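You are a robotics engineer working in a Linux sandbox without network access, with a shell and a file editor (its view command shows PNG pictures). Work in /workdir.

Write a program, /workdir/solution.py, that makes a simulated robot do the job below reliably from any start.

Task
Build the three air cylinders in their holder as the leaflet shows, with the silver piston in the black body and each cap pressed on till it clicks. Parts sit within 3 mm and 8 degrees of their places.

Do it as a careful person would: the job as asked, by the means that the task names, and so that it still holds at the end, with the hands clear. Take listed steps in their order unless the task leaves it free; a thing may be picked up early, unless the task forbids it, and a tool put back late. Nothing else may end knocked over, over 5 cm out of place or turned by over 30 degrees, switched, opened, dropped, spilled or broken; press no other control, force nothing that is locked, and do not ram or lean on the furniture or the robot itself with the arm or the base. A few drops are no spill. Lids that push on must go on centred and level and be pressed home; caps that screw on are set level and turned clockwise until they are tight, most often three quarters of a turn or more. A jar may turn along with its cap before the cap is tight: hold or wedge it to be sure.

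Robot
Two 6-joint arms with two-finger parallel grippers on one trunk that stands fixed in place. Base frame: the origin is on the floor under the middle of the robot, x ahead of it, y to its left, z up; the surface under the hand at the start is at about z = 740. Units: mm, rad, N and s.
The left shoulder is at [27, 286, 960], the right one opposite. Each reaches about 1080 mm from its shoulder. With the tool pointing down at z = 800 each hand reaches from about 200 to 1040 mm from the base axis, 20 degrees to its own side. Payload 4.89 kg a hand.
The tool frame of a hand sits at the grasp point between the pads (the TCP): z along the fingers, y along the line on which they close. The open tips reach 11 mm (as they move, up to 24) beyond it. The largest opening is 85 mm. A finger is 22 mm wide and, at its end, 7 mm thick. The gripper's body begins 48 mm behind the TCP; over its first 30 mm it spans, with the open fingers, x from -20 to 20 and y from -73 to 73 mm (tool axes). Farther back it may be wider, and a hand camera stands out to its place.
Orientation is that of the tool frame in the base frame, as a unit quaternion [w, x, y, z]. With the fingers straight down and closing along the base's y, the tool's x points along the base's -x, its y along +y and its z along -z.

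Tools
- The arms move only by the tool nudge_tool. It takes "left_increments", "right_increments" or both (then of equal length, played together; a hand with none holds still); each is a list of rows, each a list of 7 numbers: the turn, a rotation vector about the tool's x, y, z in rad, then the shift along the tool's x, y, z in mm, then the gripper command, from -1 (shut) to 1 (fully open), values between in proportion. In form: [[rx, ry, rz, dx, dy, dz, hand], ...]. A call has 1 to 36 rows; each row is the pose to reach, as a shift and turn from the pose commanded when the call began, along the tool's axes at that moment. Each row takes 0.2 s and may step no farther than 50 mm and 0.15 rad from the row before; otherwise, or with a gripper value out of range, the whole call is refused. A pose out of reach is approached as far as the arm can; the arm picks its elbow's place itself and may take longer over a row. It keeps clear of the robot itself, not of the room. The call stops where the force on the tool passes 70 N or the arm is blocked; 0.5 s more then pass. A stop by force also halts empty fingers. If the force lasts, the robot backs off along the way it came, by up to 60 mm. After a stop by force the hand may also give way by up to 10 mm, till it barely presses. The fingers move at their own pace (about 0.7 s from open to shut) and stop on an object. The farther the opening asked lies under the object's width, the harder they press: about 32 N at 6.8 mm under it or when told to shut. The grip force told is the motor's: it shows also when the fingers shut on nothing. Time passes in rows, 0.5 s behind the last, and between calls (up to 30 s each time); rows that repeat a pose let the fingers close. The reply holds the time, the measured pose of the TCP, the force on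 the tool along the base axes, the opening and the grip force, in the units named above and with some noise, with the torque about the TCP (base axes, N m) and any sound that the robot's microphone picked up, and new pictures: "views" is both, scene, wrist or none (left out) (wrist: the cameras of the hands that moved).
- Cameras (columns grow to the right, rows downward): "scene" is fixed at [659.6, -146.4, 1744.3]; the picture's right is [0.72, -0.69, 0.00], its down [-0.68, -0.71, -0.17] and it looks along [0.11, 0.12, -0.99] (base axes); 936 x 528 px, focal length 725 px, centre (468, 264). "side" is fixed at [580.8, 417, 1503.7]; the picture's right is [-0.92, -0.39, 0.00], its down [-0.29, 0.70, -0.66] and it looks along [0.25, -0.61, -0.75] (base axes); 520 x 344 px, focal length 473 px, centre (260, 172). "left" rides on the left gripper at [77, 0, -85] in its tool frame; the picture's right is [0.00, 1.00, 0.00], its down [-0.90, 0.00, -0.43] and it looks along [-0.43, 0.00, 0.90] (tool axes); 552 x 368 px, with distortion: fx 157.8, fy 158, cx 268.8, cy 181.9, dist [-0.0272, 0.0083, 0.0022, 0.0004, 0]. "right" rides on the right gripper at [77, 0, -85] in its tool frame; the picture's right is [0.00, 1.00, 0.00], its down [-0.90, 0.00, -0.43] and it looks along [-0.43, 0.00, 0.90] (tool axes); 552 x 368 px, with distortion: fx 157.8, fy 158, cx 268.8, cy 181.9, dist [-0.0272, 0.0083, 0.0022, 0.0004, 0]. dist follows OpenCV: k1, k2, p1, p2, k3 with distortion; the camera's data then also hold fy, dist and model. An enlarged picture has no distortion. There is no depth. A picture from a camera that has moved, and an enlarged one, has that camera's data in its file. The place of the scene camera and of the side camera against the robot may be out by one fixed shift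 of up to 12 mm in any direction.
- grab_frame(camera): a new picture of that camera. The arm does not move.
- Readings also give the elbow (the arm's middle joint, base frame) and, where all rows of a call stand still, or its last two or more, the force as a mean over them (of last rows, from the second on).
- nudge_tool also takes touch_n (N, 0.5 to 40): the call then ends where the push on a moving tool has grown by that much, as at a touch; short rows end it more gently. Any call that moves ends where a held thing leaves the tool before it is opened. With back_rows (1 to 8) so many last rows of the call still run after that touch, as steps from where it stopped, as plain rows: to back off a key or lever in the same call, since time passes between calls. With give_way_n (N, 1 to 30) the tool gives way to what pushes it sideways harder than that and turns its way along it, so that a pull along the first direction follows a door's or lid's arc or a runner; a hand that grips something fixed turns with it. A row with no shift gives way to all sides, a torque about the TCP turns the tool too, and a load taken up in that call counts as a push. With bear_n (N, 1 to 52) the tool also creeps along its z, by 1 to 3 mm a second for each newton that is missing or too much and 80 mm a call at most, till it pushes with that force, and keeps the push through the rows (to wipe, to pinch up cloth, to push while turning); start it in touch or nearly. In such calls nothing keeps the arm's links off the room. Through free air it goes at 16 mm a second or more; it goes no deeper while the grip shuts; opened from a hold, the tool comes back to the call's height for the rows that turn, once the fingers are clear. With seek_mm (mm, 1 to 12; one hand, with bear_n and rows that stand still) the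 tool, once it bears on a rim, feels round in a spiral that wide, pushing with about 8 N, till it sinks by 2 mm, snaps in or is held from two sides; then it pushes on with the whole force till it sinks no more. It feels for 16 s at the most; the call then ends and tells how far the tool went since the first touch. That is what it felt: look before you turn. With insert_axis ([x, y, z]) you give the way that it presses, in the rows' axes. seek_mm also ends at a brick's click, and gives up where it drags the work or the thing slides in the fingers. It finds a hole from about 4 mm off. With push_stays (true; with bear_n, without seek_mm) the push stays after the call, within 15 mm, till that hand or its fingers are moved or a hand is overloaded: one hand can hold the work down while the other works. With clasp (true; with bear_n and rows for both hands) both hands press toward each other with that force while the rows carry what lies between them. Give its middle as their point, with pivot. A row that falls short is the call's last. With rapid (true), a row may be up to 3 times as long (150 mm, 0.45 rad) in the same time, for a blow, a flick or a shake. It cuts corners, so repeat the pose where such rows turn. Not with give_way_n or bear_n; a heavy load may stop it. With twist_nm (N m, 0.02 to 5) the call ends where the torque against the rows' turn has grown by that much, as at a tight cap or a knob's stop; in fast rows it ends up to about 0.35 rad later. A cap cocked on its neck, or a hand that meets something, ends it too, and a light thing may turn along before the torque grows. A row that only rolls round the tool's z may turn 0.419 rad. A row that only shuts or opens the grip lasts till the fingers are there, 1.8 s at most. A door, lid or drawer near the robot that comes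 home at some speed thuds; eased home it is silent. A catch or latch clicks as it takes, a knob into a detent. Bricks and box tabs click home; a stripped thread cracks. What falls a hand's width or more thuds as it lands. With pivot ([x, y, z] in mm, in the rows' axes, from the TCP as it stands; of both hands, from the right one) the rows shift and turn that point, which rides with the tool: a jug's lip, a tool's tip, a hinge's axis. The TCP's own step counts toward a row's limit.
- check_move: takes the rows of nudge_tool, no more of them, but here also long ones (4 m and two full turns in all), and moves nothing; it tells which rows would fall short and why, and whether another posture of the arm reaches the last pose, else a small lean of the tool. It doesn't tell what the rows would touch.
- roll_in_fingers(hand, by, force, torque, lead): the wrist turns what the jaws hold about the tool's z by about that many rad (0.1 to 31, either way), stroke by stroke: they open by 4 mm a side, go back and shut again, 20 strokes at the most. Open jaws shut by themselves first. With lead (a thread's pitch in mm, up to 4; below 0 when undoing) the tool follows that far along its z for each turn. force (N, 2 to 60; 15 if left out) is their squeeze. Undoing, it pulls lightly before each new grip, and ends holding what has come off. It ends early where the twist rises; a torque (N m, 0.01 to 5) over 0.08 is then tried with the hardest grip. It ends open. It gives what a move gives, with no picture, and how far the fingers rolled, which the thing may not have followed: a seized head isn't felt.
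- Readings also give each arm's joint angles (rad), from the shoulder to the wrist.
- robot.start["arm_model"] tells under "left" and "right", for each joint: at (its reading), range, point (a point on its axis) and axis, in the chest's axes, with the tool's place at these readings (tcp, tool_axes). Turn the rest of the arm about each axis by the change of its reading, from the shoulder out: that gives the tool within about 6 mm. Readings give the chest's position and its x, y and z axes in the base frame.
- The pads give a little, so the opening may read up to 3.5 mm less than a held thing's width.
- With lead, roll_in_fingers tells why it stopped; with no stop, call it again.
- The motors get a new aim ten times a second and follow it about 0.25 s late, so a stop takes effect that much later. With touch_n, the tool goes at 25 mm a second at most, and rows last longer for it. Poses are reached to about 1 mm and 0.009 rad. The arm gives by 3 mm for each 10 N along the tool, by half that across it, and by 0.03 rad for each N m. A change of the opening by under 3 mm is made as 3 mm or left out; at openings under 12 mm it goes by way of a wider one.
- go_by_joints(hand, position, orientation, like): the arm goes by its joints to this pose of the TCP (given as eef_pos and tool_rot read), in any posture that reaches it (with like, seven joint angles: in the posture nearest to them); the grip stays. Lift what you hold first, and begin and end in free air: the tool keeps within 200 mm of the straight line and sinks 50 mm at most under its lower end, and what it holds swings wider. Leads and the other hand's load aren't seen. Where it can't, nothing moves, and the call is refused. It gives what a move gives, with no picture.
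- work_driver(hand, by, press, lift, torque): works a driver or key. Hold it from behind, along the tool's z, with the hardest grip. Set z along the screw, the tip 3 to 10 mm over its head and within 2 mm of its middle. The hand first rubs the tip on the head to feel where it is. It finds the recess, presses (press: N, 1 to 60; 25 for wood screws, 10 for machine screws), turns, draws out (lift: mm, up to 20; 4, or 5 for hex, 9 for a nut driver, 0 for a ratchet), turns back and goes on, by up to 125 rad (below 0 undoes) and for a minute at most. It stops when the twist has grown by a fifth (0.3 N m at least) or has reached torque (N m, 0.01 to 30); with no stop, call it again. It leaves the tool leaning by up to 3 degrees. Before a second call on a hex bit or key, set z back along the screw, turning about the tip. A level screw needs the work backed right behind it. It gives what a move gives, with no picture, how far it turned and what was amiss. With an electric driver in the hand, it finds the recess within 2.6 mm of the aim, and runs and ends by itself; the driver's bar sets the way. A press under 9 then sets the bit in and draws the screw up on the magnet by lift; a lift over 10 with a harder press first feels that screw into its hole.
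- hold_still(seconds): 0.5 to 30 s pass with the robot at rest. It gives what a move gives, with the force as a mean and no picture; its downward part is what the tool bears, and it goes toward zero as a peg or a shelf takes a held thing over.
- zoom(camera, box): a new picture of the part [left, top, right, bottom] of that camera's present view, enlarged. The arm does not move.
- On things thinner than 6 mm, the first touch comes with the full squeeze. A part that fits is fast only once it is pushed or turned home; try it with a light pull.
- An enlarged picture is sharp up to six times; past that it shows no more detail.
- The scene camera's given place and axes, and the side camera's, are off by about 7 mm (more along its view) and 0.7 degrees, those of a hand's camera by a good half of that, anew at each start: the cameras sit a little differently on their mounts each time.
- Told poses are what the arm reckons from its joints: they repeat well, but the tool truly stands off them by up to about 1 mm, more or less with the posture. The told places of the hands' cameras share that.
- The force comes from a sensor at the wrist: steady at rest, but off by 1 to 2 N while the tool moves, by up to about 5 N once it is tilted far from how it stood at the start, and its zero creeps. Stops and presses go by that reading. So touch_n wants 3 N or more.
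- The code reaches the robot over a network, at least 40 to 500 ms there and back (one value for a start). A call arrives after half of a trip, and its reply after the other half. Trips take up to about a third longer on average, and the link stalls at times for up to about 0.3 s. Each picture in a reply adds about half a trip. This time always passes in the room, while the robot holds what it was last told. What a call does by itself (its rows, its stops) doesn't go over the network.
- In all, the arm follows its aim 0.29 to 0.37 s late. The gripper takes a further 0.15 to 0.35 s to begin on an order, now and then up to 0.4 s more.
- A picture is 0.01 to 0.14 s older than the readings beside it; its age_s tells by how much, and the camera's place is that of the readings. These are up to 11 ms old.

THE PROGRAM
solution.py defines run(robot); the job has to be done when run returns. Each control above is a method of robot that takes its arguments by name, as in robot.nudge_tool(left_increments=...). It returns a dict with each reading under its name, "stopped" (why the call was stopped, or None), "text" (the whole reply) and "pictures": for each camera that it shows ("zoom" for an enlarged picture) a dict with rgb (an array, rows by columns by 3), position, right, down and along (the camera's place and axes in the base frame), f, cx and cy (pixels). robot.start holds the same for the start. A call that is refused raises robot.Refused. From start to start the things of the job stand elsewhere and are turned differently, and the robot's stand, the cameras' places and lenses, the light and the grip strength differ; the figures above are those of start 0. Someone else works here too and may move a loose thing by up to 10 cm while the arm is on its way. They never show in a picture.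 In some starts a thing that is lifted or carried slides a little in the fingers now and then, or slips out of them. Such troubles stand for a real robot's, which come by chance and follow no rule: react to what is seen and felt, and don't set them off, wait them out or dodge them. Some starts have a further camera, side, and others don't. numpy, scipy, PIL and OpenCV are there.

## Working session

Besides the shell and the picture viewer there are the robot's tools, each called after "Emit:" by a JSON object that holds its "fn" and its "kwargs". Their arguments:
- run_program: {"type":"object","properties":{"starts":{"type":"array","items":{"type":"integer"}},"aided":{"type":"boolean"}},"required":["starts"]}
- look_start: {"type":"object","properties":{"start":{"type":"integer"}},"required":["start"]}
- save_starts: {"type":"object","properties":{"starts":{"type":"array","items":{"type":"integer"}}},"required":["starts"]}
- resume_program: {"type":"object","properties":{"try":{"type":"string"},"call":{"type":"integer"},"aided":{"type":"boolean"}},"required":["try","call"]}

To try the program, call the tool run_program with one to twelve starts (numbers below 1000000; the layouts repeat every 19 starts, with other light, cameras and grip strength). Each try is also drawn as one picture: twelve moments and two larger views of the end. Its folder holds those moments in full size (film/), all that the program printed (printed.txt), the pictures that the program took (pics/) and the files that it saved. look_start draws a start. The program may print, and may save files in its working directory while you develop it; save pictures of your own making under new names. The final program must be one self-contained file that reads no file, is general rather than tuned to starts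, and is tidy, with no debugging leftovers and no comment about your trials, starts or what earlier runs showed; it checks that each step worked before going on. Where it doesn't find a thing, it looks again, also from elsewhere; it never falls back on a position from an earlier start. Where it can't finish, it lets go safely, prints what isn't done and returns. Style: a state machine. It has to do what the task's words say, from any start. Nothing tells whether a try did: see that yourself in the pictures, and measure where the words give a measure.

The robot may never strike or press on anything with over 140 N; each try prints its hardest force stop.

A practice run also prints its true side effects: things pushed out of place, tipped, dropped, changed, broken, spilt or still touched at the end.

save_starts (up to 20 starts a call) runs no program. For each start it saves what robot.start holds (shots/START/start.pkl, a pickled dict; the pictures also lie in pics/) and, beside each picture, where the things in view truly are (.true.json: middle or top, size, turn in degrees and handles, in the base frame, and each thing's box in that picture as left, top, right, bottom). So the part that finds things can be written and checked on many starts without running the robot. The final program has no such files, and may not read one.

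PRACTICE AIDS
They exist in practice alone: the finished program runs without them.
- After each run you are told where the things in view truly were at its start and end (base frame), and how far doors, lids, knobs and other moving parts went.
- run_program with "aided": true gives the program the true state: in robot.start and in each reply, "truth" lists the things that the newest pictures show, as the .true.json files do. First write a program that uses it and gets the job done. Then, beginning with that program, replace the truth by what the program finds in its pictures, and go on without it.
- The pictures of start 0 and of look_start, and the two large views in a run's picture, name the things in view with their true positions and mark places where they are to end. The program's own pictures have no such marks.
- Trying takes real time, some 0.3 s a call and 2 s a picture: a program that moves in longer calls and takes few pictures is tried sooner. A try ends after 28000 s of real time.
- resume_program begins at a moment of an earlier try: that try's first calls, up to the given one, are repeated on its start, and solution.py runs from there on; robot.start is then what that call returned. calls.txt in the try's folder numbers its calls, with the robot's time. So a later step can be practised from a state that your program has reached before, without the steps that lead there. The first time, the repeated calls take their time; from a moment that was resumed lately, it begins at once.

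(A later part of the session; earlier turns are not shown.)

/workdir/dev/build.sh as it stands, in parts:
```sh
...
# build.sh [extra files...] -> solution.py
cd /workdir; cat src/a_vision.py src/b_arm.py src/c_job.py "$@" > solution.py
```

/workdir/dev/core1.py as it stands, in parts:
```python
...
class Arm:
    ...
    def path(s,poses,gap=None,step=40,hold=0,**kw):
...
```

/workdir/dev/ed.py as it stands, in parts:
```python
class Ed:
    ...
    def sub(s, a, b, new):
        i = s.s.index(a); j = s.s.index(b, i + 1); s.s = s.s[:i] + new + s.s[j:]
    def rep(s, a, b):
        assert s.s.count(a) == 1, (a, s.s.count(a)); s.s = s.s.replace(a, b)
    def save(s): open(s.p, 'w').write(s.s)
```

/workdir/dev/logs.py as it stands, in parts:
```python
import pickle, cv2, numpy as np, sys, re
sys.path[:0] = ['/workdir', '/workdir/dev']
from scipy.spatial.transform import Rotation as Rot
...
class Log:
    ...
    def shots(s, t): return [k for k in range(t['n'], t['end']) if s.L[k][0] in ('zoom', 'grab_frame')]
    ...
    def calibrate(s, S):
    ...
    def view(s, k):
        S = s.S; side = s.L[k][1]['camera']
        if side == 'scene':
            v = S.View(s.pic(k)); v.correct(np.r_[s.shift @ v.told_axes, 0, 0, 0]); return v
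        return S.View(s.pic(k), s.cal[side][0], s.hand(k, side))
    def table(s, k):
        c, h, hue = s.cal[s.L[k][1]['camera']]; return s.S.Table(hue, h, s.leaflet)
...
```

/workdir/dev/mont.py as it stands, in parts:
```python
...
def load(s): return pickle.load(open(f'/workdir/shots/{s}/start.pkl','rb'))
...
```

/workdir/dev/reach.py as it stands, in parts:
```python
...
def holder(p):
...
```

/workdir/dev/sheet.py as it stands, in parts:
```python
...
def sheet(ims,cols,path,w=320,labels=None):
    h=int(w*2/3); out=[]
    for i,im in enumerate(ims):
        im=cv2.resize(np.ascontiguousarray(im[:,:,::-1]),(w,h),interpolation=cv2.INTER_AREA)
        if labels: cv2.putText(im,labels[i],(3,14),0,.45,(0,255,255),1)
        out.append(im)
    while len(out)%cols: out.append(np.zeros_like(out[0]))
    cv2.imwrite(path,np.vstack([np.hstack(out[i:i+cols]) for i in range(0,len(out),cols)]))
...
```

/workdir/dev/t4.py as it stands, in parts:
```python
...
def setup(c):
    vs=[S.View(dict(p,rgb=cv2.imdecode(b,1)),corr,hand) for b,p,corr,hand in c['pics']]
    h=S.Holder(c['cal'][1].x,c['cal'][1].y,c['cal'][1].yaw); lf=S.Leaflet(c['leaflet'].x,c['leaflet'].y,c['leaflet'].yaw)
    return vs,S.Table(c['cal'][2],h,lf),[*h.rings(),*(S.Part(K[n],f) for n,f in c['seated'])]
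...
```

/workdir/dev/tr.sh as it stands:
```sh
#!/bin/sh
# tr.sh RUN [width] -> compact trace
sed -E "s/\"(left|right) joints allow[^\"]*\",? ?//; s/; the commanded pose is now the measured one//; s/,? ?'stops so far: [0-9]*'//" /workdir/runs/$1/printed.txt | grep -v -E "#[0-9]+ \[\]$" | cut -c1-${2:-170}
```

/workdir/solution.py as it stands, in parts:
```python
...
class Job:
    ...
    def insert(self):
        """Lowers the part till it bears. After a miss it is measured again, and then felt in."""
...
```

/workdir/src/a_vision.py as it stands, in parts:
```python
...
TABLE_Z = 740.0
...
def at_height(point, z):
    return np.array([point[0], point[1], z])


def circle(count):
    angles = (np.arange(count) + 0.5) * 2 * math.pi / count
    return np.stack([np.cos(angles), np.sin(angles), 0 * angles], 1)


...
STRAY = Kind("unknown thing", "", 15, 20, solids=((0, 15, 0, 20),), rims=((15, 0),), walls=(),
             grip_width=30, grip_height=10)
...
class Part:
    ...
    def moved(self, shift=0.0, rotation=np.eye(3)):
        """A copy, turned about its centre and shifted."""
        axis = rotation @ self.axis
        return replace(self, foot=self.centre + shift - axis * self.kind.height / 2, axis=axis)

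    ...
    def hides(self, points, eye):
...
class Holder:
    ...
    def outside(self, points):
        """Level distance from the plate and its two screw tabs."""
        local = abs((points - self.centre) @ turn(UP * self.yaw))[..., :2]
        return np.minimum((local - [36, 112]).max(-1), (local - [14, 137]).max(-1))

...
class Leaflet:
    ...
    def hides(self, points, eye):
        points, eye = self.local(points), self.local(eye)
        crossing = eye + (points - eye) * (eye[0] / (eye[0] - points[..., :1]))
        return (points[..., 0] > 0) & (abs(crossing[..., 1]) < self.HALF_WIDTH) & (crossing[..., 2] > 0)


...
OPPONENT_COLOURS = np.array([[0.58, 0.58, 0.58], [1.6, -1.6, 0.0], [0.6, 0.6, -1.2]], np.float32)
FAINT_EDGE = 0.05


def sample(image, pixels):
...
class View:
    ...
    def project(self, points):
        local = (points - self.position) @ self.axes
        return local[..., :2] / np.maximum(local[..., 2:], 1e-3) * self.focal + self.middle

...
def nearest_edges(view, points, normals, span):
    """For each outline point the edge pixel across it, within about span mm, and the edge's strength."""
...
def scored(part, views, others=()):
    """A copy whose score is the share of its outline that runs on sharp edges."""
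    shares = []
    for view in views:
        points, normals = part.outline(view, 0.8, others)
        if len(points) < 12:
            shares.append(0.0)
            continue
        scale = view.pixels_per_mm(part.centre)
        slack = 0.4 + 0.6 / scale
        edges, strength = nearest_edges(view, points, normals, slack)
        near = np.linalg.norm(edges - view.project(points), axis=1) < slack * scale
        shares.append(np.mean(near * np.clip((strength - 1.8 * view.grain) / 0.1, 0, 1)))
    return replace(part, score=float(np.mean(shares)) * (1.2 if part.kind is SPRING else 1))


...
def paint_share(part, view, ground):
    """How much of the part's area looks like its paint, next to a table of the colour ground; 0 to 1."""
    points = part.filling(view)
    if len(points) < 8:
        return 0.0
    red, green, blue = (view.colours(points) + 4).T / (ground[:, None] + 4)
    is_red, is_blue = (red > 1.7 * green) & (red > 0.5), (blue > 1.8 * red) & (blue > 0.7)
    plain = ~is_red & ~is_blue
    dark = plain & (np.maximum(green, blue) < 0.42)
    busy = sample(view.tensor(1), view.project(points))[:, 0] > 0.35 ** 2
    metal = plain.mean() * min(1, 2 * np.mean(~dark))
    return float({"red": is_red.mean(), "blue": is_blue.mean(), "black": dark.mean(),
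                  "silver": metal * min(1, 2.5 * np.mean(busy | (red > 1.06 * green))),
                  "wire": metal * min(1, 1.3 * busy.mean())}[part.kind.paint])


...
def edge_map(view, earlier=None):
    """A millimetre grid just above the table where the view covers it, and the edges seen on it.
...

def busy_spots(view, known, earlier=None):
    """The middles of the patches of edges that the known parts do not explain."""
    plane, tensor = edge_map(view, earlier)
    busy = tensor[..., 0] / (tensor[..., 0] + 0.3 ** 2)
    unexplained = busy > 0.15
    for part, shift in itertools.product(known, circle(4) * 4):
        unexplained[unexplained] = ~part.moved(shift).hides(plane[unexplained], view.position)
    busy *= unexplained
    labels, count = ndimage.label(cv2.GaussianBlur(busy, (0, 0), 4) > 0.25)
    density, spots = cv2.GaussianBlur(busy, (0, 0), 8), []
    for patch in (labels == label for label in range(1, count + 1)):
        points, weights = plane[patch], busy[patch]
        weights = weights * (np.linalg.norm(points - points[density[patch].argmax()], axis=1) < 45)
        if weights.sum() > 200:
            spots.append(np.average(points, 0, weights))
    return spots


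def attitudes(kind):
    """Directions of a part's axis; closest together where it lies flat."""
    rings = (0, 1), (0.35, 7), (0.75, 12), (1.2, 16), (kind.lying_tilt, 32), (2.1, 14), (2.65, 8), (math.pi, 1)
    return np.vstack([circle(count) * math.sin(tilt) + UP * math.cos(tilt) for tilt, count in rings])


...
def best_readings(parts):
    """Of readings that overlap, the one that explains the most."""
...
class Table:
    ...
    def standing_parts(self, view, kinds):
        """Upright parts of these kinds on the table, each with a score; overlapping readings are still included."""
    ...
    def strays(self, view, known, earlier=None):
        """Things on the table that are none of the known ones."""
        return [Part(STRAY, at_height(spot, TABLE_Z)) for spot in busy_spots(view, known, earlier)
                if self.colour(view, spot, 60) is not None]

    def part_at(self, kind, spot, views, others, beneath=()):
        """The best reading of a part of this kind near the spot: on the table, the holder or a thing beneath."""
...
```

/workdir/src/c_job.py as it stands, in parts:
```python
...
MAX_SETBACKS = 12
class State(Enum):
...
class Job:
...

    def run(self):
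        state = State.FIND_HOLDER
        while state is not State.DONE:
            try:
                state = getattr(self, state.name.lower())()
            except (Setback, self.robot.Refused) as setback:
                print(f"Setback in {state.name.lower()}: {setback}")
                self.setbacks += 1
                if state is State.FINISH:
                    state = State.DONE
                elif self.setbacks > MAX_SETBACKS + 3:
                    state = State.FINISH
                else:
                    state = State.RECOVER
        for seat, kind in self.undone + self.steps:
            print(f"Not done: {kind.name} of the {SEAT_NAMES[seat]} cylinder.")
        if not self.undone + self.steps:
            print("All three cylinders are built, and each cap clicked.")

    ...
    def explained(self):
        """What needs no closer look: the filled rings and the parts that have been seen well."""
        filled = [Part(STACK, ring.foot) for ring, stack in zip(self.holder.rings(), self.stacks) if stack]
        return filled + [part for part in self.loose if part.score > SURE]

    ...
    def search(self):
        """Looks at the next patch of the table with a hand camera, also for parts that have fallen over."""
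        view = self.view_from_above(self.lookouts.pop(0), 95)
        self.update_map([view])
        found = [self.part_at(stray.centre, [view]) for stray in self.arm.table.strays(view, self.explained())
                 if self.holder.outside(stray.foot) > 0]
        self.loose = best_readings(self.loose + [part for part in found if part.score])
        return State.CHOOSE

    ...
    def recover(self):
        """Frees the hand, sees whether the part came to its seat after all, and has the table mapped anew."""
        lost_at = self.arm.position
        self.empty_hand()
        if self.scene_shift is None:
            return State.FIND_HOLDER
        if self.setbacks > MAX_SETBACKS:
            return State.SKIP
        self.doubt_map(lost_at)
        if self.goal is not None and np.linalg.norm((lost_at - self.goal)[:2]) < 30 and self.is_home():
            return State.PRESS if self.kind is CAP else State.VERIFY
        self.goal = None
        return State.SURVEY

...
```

View /workdir/out/a.png

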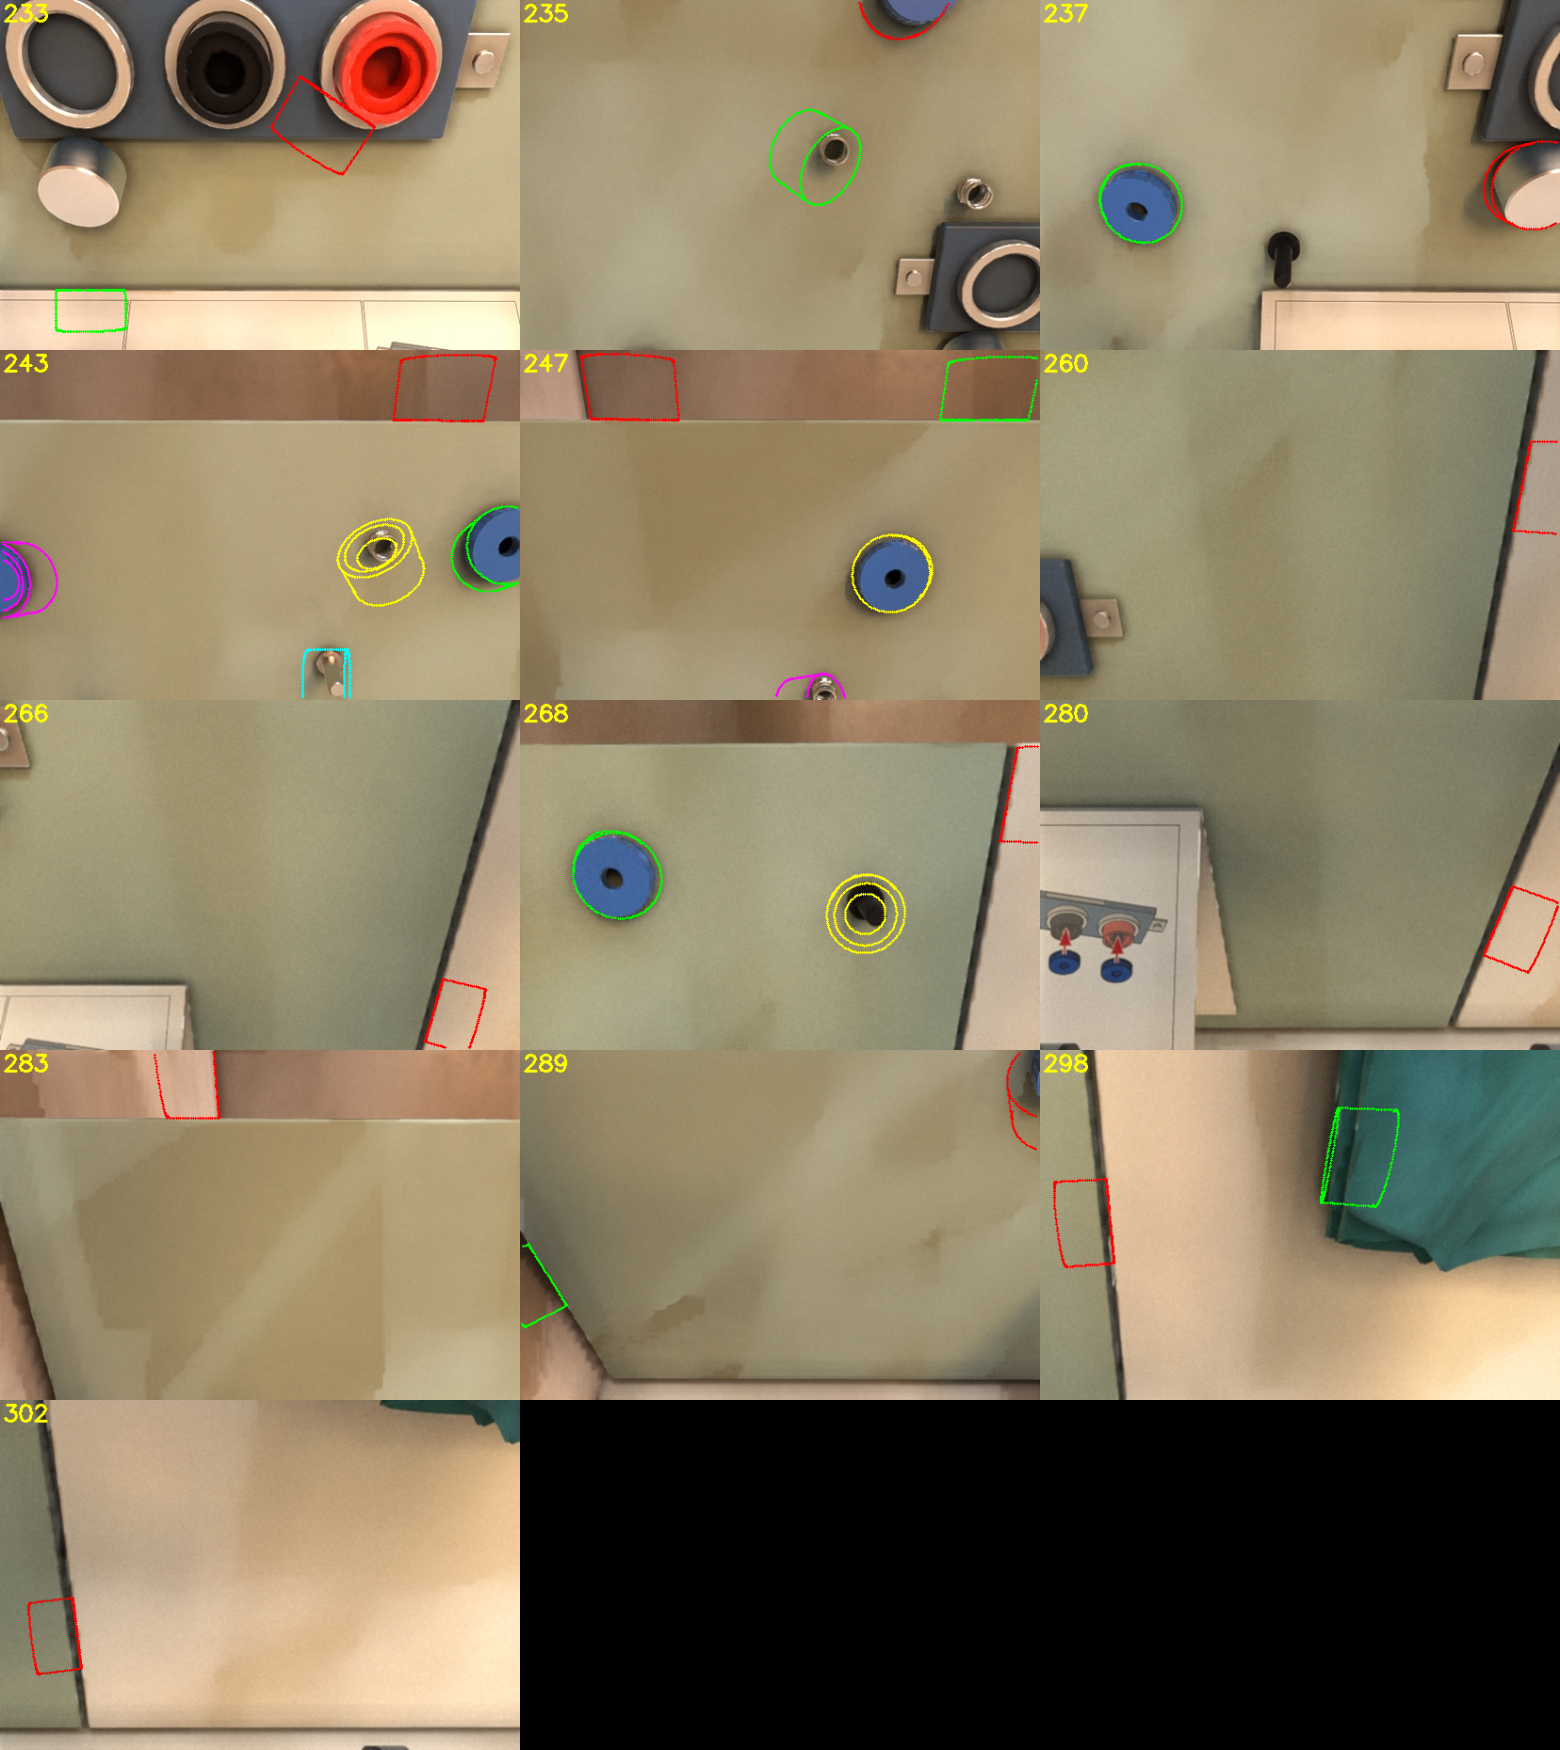

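```bash
cd /workdir/dev; cat ed.py; cat > /tmp/e.py <<'EOF'
import sys; sys.path.insert(0,'/workdir/dev')
from ed import Ed
e=Ed('a_vision.py')
e.rep('''np.mean(busy | (red > 1.06 * green))),''','''np.mean(busy | (red > 1.06 * green) | (green > 1.2))),''')
e.rep('''def busy_spots(view, known, earlier=None):
    """The middles of the patches of edges that the known parts do not explain."""
    plane, tensor = edge_map(view, earlier)
    busy = tensor[..., 0] / (tensor[..., 0] + 0.3 ** 2)
    unexplained = busy > 0.15
    for part, shift in itertools.product(known, circle(4) * 4):
        unexplained[unexplained] = ~part.moved(shift).hides(plane[unexplained], view.position)
''','''def busy_spots(plane, tensor, known, eye):
    """The middles of the patches of edges that are not just a straight line or one of the known parts."""
    flow = tensor / (tensor[..., :1] + 0.3 ** 2)
    busy = flow[..., 0].copy()
    unexplained = busy > 0.15
    for part, shift in itertools.product(known, circle(4) * 4):
        unexplained[unexplained] = ~part.moved(shift).hides(plane[unexplained], eye)
''')
e.rep('''        if weights.sum() > 200:
            spots.append(np.average(points, 0, weights))
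''','''        total, *directed = flow[patch][weights > 0].sum(0)
        if total > 200 and math.hypot(*directed) < STRAIGHT * total:
            spots.append(np.average(points, 0, weights))
            if DEBUG: print('   spot', spots[-1].round(), 'total %d straight %.2f' % (total, math.hypot(*directed) / total))
''')
e.rep('''        """Things on the table that are none of the known ones."""
        return [Part(STRAY, at_height(spot, TABLE_Z)) for spot in busy_spots(view, known, earlier)
''','''        """Things on the table that are none of the known ones; with an earlier view, also those on the holder."""
        plane, tensor = edge_map(view, earlier)
        if earlier is None:
            tensor[self.holder.outside(plane) < 6] = 0
        return [Part(STRAY, at_height(spot, TABLE_Z)) for spot in busy_spots(plane, tensor, known, view.position)
''')
e.rep('FAINT_EDGE = 0.05\n','FAINT_EDGE = 0.05\nSTRAIGHT, DEBUG = 1.1, True\n')
e.save()
EOF
python /tmp/e.py; sh build.sh; cat > q4.py <<'EOF'
from logs import *
import solution as S
np.set_printoptions(suppress=True,precision=1)
for run,lim in ((r.split(':')[0],int(r.split(':')[1])) for r in sys.argv[1:]):
    g=Log(run).calibrate(S); print(run)
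    ks=[k for t in g.T if t['state']=='search' and t['n']<lim for k in g.shots(t)]
    for k in ks:
        v=g.view(k); T=g.table(k); print(k,end=' ')
        known=[p for p in S.best_readings(T.standing_parts(v,[*S.BODIES,S.BLACK_PISTON,S.SILVER_PISTON,S.SPRING,S.CAP])) if p.score>S.SURE]
        T.strays(v,known)
EOF
timeout 500 python q4.py 012_start50:320 | awk '{printf "%s |", $0; if (NR%2==0) print ""}' | sed 's/   */ /g; s/spot //g; s/752\.//g'
```

```text
class Ed:
    def __init__(s, p): s.p = '/workdir/src/' + p; s.s = open(s.p).read()
    def sub(s, a, b, new):
        i = s.s.index(a); j = s.s.index(b, i + 1); s.s = s.s[:i] + new + s.s[j:]
    def rep(s, a, b):
        assert s.s.count(a) == 1, (a, s.s.count(a)); s.s = s.s.replace(a, b)
    def save(s): open(s.p, 'w').write(s.s)
012_start50 |229 [ 770. -334. ] total 472 straight 0.08 |
 [ 787. -257. ] total 562 straight 0.14 | [ 903. -252. ] total 1734 straight 0.25 |
 [ 930. -367. ] total 534 straight 0.11 |231 [ 749. -109. ] total 493 straight 0.30 |
 [ 788. -245. ] total 588 straight 0.17 | [ 885. -236. ] total 204 straight 0.50 |
233 [ 903. -235. ] total 1414 straight 0.20 | [ 975. -230. ] total 1534 straight 0.71 |
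235 [ 708. -306. ] total 670 straight 0.31 | [ 766. -340. ] total 499 straight 0.13 |
 [ 792. -263. ] total 720 straight 0.13 | [ 885. -243. ] total 202 straight 0.57 |
237 [ 884. -292. ] total 375 straight 0.92 | [ 900. -444. ] total 769 straight 0.14 |
 [ 906. -251. ] total 1412 straight 0.14 | [ 981. -382. ] total 1552 straight 0.41 |
243 [604. -67. ] total 574 straight 0.77 | [672. -29. ] total 793 straight 0.09 |
 [668. -81. ] total 512 straight 0.07 | [ 688. -279. ] total 747 straight 0.32 |
 [ 740. -106. ] total 520 straight 0.30 |245 [ 922. -230. ] total 379 straight 0.56 |
 [1083. -105. ] total 1942 straight 0.27 |247 [ 600. -455. ] total 577 straight 0.05 |
 [ 606. -276. ] total 442 straight 0.79 | [ 688. -315. ] total 770 straight 0.18 |
 [ 756. -339. ] total 376 straight 0.28 |257 [ 925. -447. ] total 869 straight 0.25 |
 [1070. -237. ] total 2794 straight 0.45 | [1015. -489. ] total 217 straight 0.42 |
260 [765. 187. ] total 1081 straight 0.98 |266 [983. 186. ] total 998 straight 0.98 |
 [984. 21. ] total 1349 straight 0.04 | [1018. -65. ] total 404 straight 0.64 |
268 [626. 181. ] total 984 straight 0.37 | [665. 4. ] total 612 straight 0.15 |
 [679. 118. ] total 639 straight 0.13 |275 277 [ 910. -473. ] total 964 straight 0.10 |
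280 [1046. 186. ] total 1101 straight 0.97 | [1060. -32. ] total 3223 straight 0.15 |
283 [ 600. -606. ] total 867 straight 0.09 |289 [ 924. -478. ] total 476 straight 0.62 |
 [1056. -718. ] total 299 straight 0.76 |296 [750. 194. ] total 927 straight 0.99 |
 [799. 293. ] total 2816 straight 0.95 | [797. 403. ] total 1160 straight 0.25 |
298 [896. 194. ] total 1039 straight 0.96 | [869. 297. ] total 2905 straight 0.84 |
300 [620. 199. ] total 1094 straight 0.27 | [710. 312. ] total 3192 straight 0.46 |
302 [1058. 195. ] total 996 straight 0.96 | [929. 359. ] total 683 straight 0.67 |
```

```bash
cd /workdir/dev; cat > q5.py <<'EOF'
from logs import *
import solution as S, io, contextlib
from t4 import setup
np.set_printoptions(suppress=True,precision=1)
for n in ('c7','c8','c9'):
  for c in pickle.load(open('/workdir/out/%s.pkl'%n,'rb')):
    if c['truth']['tilt']<20 or c['truth']['tilt']>170: continue
    vs,T,others=setup(c); res=[]
    for v in vs:
        b=io.StringIO()
        with contextlib.redirect_stdout(b): T.strays(v,[])
        L=[(np.linalg.norm(np.array([float(x) for x in re.findall(r'-?\d+\.',l)[:2]])-c['truth']['centre'][:2]),l.split()[-1]) for l in b.getvalue().splitlines()]
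        res.append('%3.0fmm %s'%min(L) if L else 'none')
    print(c['run'][-2:],c['kind'][:12],res,end=' | ')
EOF
timeout 500 python q5.py | fold -w 220; echo; timeout 200 python q4.py 009_start41:400 | grep -E "\[ ?9[4-9]" | head -20; sh tr.sh 011_start41 150 | grep locate | head -3
```

```text
30 black body ['  8mm 0.13', '  1mm 0.16'] | 30 black piston [' 10mm 0.09', ' 12mm 0.15'] | 30 black piston [' 12mm 0.08', ' 12mm 0.14'] | 30 spring ['  1mm 0.31', '  4mm 0.15'] | 30 spring ['  3mm 0.14', '  6mm 0.20'] |
 30 spring ['  5mm 0.12', '  3mm 0.12'] | 30 spring ['  4mm 0.15', '  5mm 0.09'] | 30 cap ['  6mm 0.23', '  4mm 0.30'] | 31 black piston ['  7mm 0.36', '  4mm 0.43'] | 31 silver pisto [' 14mm 0.23', ' 13mm 0.24'] | 31 bl
ack piston ['  5mm 0.21', '  8mm 0.16'] | 31 black piston ['  5mm 0.40', '  7mm 0.39'] | 33 black piston ['  2mm 0.39', '  8mm 0.34'] | 33 cap ['  7mm 0.25', '  6mm 0.32'] | 33 cap ['  8mm 0.04', '  4mm 0.26'] | 34 red b
ody ['  9mm 0.08', '  9mm 0.11'] | 34 silver pisto ['  7mm 0.31', ' 12mm 0.29'] | 34 silver pisto ['  4mm 0.53', '  4mm 0.40'] | 34 black piston [' 14mm 0.34', ' 13mm 0.38'] | 34 black piston [' 14mm 0.16', ' 11mm 0.20']
 | 34 black piston [' 14mm 0.15', '  9mm 0.21'] | 34 cap ['  6mm 0.25', '  4mm 0.32'] | 35 silver body ['  7mm 0.13', '  6mm 0.14'] | 35 silver body [' 10mm 0.17', '  7mm 0.17'] | 35 silver body [' 12mm 0.20', '  9mm 0.1
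8'] | 35 silver pisto ['  3mm 0.56', '  8mm 0.58'] | 30 black body [' 10mm 0.17', '  1mm 0.10'] | 30 black piston [' 15mm 0.22', ' 10mm 0.21'] | 30 black piston ['  7mm 0.39', '  3mm 0.42'] | 31 black piston ['  6mm 0.30
', '  7mm 0.26'] | 31 black piston ['  4mm 0.42', '  8mm 0.41'] | 31 silver pisto ['  7mm 0.43', '  9mm 0.43'] | 34 silver pisto ['  9mm 0.33', '  6mm 0.51'] | 34 silver pisto ['  6mm 0.52', '  4mm 0.58'] | 34 silver pis
to ['  6mm 0.46', '  4mm 0.20'] | 34 silver pisto ['  5mm 0.44', '  4mm 0.19'] | 34 silver pisto ['  6mm 0.58', '  4mm 0.25'] | 34 silver pisto ['  5mm 0.45', '  7mm 0.56'] | 34 cap ['  7mm 0.24', '  4mm 0.28'] | 50 blac
k body [' 71mm 0.92', ' 71mm 0.97'] | 50 silver body ['  8mm 0.15', ' 19mm 0.26'] | 50 silver body ['  8mm 0.16', ' 19mm 0.25'] | 53 silver pisto ['  9mm 0.47', ' 12mm 0.44'] | 53 silver pisto ['  6mm 0.60', '  7mm 0.56'
] | 53 silver pisto ['  5mm 0.51', '  3mm 0.56'] | 53 black piston ['  4mm 0.37', '  2mm 0.47'] | 55 silver pisto [' 12mm 0.45', '  8mm 0.46'] | 55 black piston [' 11mm 0.41', ' 12mm 0.36'] | 55 spring ['  3mm 0.10', '  
6mm 0.06'] | 55 spring ['  4mm 0.13', '  5mm 0.20'] | 55 spring ['  7mm 0.22', ' 12mm 0.10'] | 
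   spot [970. -74. 752.] total 2257 straight 0.69
265    spot [970. -79. 752.] total 2326 straight 0.66
267    spot [970. -78. 752.] total 2261 straight 0.67
   spot [987. 232. 752.] total 996 straight 0.99
   spot [974. -47. 752.] total 1659 straight 0.65
   spot [ 990. -342.  752.] total 2079 straight 0.49
308    spot [995. 243. 752.] total 989 straight 0.98
321    spot [ 978. -675.  752.] total 1401 straight 0.95
360    spot [ 979. -675.  752.] total 1416 straight 0.95
   spot [ 990. -342.  752.] total 2056 straight 0.47
372    spot [970. -77. 752.] total 2212 straight 0.68
374    spot [969. -78. 752.] total 2197 straight 0.66
   spot [992. 232. 752.] total 1042 straight 0.98
   spot [975. -47. 752.] total 1667 straight 0.67
  411 #16 silver piston1 locate right lean 0.10 yaw 0.60 cost 6 [818. 103. 760.] spi:0.46 -> CHOOSE
  432 #22 silver piston1 locate right lean 0.00 yaw 1.60 cost 96 [859. -63. 753.] spi/112:0.66 LENGTHWISE off -8 -> CHOOSE
  456 #30 silver piston1 locate right lean 0.40 yaw -0.14 cost 75 [969. -68. 747.] spi/96:0.77 LENGTHWISE -> PICK
```

```bash
cd /workdir/dev; cat > q6.py <<'EOF'
from logs import *
import solution as S
from t4 import setup
c=[c for c in pickle.load(open('/workdir/out/c9.pkl','rb')) if c['kind']=='black body' and c['truth']['tilt']==90][0]
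vs,T,others=setup(c); ims=[]
for v in vs:
    plane,t=S.edge_map(v); busy=t[...,0]/(t[...,0]+.09); print(plane[0,0],plane[-1,-1],c['truth'])
    ims+=[v.rgb,np.dstack([np.uint8(busy*255)]*3)]
    T.strays(v,[])
sheet(ims,'a',4,380)
EOF
python q6.py
```

```text
[ 580. -264.  752.] [795. -41. 752.] {'name': 'black cylinder body', 'centre': [666.0, -162.0, 760.0], 'size': [40.0, 40.0, 25.0], 'yaw': -155.0, 'tilt': 90, 'foot_top_z': [735.0, 785.0]}
   spot [ 603. -129.  752.] total 539 straight 0.92
   spot [ 713. -219.  752.] total 2320 straight 0.16
   spot [666. -81. 752.] total 644 straight 0.14
   spot [ 721. -107.  752.] total 274 straight 0.19
   spot [ 777. -245.  752.] total 408 straight 0.24
[ 580. -268.  752.] [779. -13. 752.] {'name': 'black cylinder body', 'centre': [666.0, -162.0, 760.0], 'size': [40.0, 40.0, 25.0], 'yaw': -155.0, 'tilt': 90, 'foot_top_z': [735.0, 785.0]}
   spot [ 606. -124.  752.] total 373 straight 0.97
   spot [ 712. -217.  752.] total 2517 straight 0.12
   spot [668. -84. 752.] total 744 straight 0.19
   spot [678. -36. 752.] total 738 straight 0.19
```

View /workdir/out/a.png

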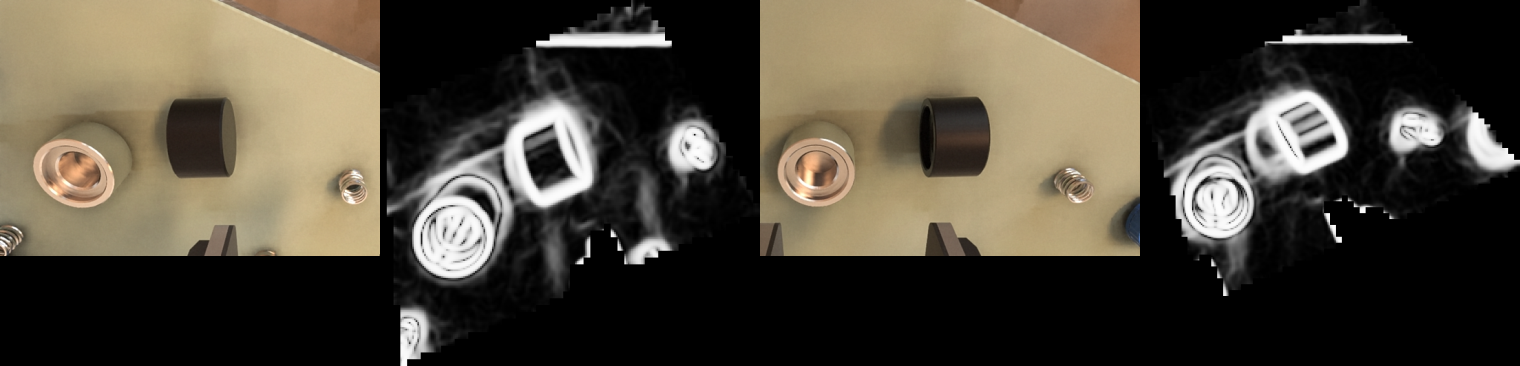

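```bash
cd /workdir/dev; cat > /tmp/e.py <<'EOF'
import sys; sys.path.insert(0,'/workdir/dev')
from ed import Ed
e=Ed('a_vision.py')
e.sub('''def busy_spots(''','''def attitudes(''','''def busy_spots(plane, tensor, known, eye):
    """The middles of the patches of edges that are neither a straight line nor one of the known parts."""
    flow = tensor / (tensor[..., :1] + 0.3 ** 2)
    unexplained = flow[..., 0] > 0.15
    for part, shift in itertools.product(known, circle(4) * 4):
        unexplained[unexplained] = ~part.moved(shift).hides(plane[unexplained], eye)
    flow *= unexplained[..., None]
    busy = cv2.GaussianBlur(flow[..., 0], (0, 0), 4) > 0.25
    density = cv2.GaussianBlur(flow[..., 0], (0, 0), 8)[busy]
    labels, points, flow, spots = ndimage.label(busy)[0][busy], plane[busy], flow[busy], []
    while labels.any():
        peak = np.argmax(density * (labels > 0))
        patch = (labels == labels[peak]) & (np.linalg.norm(points - points[peak], axis=1) < 45)
        total, *directed = flow[patch].sum(0)
        if total > 200 and math.hypot(*directed) < 0.85 * total:
            spots.append(np.average(points[patch], 0, flow[patch, 0]))
        labels[patch] = 0
    return spots


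''')
e.rep('STRAIGHT, DEBUG = 1.1, True\n','')
e.save()
e=Ed('c_job.py')
e.rep('''        found = [self.part_at(stray.centre, [view]) for stray in self.arm.table.strays(view, self.explained())
                 if self.holder.outside(stray.foot) > 0]
''','''        found = [self.part_at(stray.centre, [view]) for stray in self.arm.table.strays(view, self.explained())]
''')
e.sub('''    def run(self):''','''        for seat, kind in self.undone + self.steps:''','''    def run(self):
        state = State.FIND_HOLDER
        while state is not State.DONE:
            try:
                state = getattr(self, state.name.lower())()
            except (Setback, self.robot.Refused) as setback:
                print(f"Setback in {state.name.lower()}: {setback}")
                self.setbacks += 1
                if state is State.FINISH:
                    state = State.DONE
                elif state is State.RECOVER and self.setbacks > MAX_SETBACKS + 5:
                    state = State.FINISH
                else:
                    state = State.RECOVER
''')
e.rep('''        if self.scene_shift is None:
            return State.FIND_HOLDER
        if self.setbacks > MAX_SETBACKS:
            return State.SKIP
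''','''        if self.scene_shift is None:
            return State.FINISH if self.setbacks > MAX_SETBACKS else State.FIND_HOLDER
        if self.setbacks > MAX_SETBACKS:
            return State.SKIP
''')
e.save()
EOF
python /tmp/e.py; sh build.sh; sed -i 's/^import solution as S$/import solution as S/' q3.py; timeout 400 python q3.py | awk '$(NF-4)>0.55' ; timeout 500 python t4.py c7,c8,c9 | grep -v '^    '
```

```text
229 stray [ 787.  -256.6  750. ] -> [ 791.2 -243.4  779.9] tilt 97 low 758 score 0.59 n 239 shown 1.00
229 stray [ 902.6 -252.4  750. ] -> [ 896.5 -237.2  755.6] tilt 166 low 739 score 0.91 n 225 shown 1.00
229 stray [ 903.1 -210.4  750. ] -> [ 896.  -237.1  756.5] tilt 165 low 740 score 0.90 n 225 shown 1.00
233 stray [ 902.8 -235.1  750. ] -> [ 897.  -237.4  755.8] tilt 165 low 739 score 0.91 n 225 shown 1.00
233 stray [ 974.8 -230.5  750. ] -> [ 975.  -247.9  765.8] tilt 53 low 742 score 0.57 n 241 shown 1.00
233 stray [975.1 -73.4 750. ] -> [983.4 -57.5 765.7] tilt 54 low 742 score 0.58 n 241 shown 1.00
235 stray [ 791.8 -263.2  750. ] -> [ 786.4 -256.8  763.9] tilt 105 low 741 score 0.60 n 241 shown 1.00
237 stray [ 906.1 -251.4  750. ] -> [ 888.1 -248.7  774.1] tilt 149 low 753 score 0.93 n 119 shown 0.67
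245 stray [973.  -54.1 750. ] -> [997.2 -61.  762.1] tilt 83 low 740 score 0.62 n 241 shown 1.00
245 stray [ 973.8 -225.5  750. ] -> [ 984.7 -250.8  762.6] tilt 48 low 739 score 0.68 n 173 shown 0.75
247 stray [ 599.7 -454.7  750. ] -> [ 594.2 -432.9  761.6] tilt 89 low 741 score 0.67 n 241 shown 0.83
247 stray [ 606.  -275.6  750. ] -> [ 593.9 -265.2  755.4] tilt 89 low 735 score 0.61 n 220 shown 0.83
266 stray [972.8 -70.5 750. ] -> [984.  -52.9 765.2] tilt 54 low 742 score 0.57 n 241 shown 1.00
268 stray [625.6 181.2 750. ] -> [628.5 195.7 765.3] tilt 66 low 742 score 0.88 n 149 shown 0.50
268 stray [604.   85.7 750. ] -> [595.   79.4 764.9] tilt 86 low 744 score 0.91 n 99 shown 0.50
283 stray [ 599.9 -606.4  750. ] -> [ 585.8 -612.7  761.1] tilt 80 low 739 score 0.67 n 139 shown 0.67
283 stray [ 601.9 -680.4  750. ] -> [ 593.9 -664.9  754.6] tilt 89 low 734 score 0.61 n 241 shown 0.83
289 stray [1056.  -717.6  750. ] -> [1044.2 -726.7  762.1] tilt 51 low 739 score 0.65 n 110 shown 0.50
BAD 31 #637 spring        true   0 got   0 err 17.4 score 0.78  0.4s
BAD 33 #621 cap           true  90 got  91 err 3.3 score 0.58  4.7s
BAD 55 #363 spring        true  90 got  90 err 3.9 score 0.51  0.6s
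red body [0.94, 0.94, 0.94, 0.94, 0.95]
black body [0.83, 0.86, 0.87, 0.88, 0.88]
silver body [0.84, 0.85, 0.86, 0.86, 0.86]
black piston [0.92, 0.93, 0.93, 0.94, 0.94]
silver piston [0.77, 0.78, 0.8, 0.81, 0.84]
spring [0.78, 0.83, 0.95, 0.95, 0.96]
cap [0.91, 0.93, 0.93, 0.94, 0.94]
```

```bash
cd /workdir/dev; timeout 280 python t4.py c7,c8,c9 > /tmp/before.txt; cat > /tmp/e.py <<'EOF'
import sys; sys.path.insert(0,'/workdir/dev')
from ed import Ed
e=Ed('a_vision.py')
e.rep('''    """A copy whose score is the share of its outline that runs on sharp edges."""''','''    """A copy whose score is the share of its outline that runs on sharp edges. Lines that coincide count once."""''')
e.rep('''        slack = 0.4 + 0.6 / scale
        edges, strength = nearest_edges(view, points, normals, slack)
        near = np.linalg.norm(edges - view.project(points), axis=1) < slack * scale
        shares.append(np.mean(near * np.clip((strength - 1.8 * view.grain) / 0.1, 0, 1)))
''','''        slack, pixels = 0.4 + 0.6 / scale, view.project(points)
        edges, strength = nearest_edges(view, points, normals, slack)
        near = np.linalg.norm(edges - pixels, axis=1) < slack * scale
        crowds = (np.linalg.norm(pixels - pixels[:, None], axis=2) < scale).sum(1)
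        shares.append(np.average(near * np.clip((strength - 1.8 * view.grain) / 0.1, 0, 1), 0, 1 / crowds))
''')
e.save()
EOF
python /tmp/e.py; sh build.sh; timeout 280 python t4.py c7,c8,c9 > /tmp/after.txt; paste <(cut -c1-62 /tmp/before.txt) <(awk '{print $1=="BAD"?"BAD":"", $(NF-6), $(NF-4), $(NF-2), $(NF-1), $NF}' /tmp/after.txt) | head -70; tail -7 /tmp/after.txt
```

```text
(no output)
```

```bash
cd /workdir/dev; timeout 400 python q3.py | awk '$(NF-4)>0.5'
```

```text
229 stray [ 902.6 -252.4  750. ] -> [ 896.5 -237.2  755.6] tilt 166 low 739 score 0.90 n 225 shown 1.00
229 stray [ 903.1 -210.4  750. ] -> [ 896.  -237.1  756.5] tilt 165 low 740 score 0.89 n 225 shown 1.00
233 stray [ 902.8 -235.1  750. ] -> [ 897.  -237.4  755.8] tilt 165 low 739 score 0.92 n 225 shown 1.00
233 stray [ 974.8 -230.5  750. ] -> [ 995.2 -243.1  763.1] tilt 95 low 742 score 0.62 n 170 shown 0.83
233 stray [975.1 -73.4 750. ] -> [984.2 -56.1 766. ] tilt 52 low 742 score 0.55 n 241 shown 1.00
233 stray [ 926.2 -259.6  750. ] -> [ 907.9 -241.5  767.1] tilt 110 low 744 score 0.54 n 221 shown 1.00
235 stray [ 708.1 -306.3  750. ] -> [ 691.3 -307.1  757.1] tilt 175 low 743 score 0.51 n 92 shown 0.33
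235 stray [ 791.8 -263.2  750. ] -> [ 784.2 -261.4  777.1] tilt 71 low 754 score 0.51 n 264 shown 1.00
237 stray [ 906.1 -251.4  750. ] -> [ 888.1 -248.7  774.1] tilt 149 low 753 score 0.94 n 119 shown 0.67
237 stray [ 974.6 -232.9  750. ] -> [ 992.1 -213.7  766.9] tilt 78 low 745 score 0.70 n 133 shown 0.42
245 stray [973.  -54.1 750. ] -> [993.2 -64.  764.8] tilt 94 low 744 score 0.55 n 272 shown 1.00
245 stray [ 973.8 -225.5  750. ] -> [ 980.5 -247.1  761.9] tilt 123 low 738 score 0.57 n 304 shown 0.92
245 stray [ 921.5 -230.3  750. ] -> [ 897.2 -231.2  759.4] tilt 75 low 737 score 0.60 n 51 shown 0.33
247 stray [ 599.7 -454.7  750. ] -> [ 586.1 -468.8  758.1] tilt 106 low 735 score 0.75 n 140 shown 0.50
266 stray [972.8 -70.5 750. ] -> [983.5 -56.  759.8] tilt 115 low 736 score 0.52 n 362 shown 1.00
268 stray [625.6 181.2 750. ] -> [628.5 195.7 765.3] tilt 66 low 742 score 0.77 n 149 shown 0.50
268 stray [604.   85.7 750. ] -> [595.   79.4 764.9] tilt 86 low 744 score 0.89 n 99 shown 0.50
283 stray [ 599.9 -606.4  750. ] -> [ 585.9 -610.8  760.2] tilt 95 low 739 score 0.55 n 160 shown 0.67
283 stray [ 601.9 -680.4  750. ] -> [ 594.  -662.   758.4] tilt 92 low 738 score 0.51 n 186 shown 0.83
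289 stray [ 923.6 -478.1  750. ] -> [ 918.3 -464.5  760.8] tilt 105 low 738 score 0.51 n 74 shown 0.42
289 stray [1056.  -717.6  750. ] -> [1044.2 -726.7  762.1] tilt 51 low 739 score 0.63 n 110 shown 0.50
300 stray [619.6 199.3 750. ] -> [628.7 183.6 763.8] tilt 89 low 743 score 0.56 n 206 shown 0.75
```

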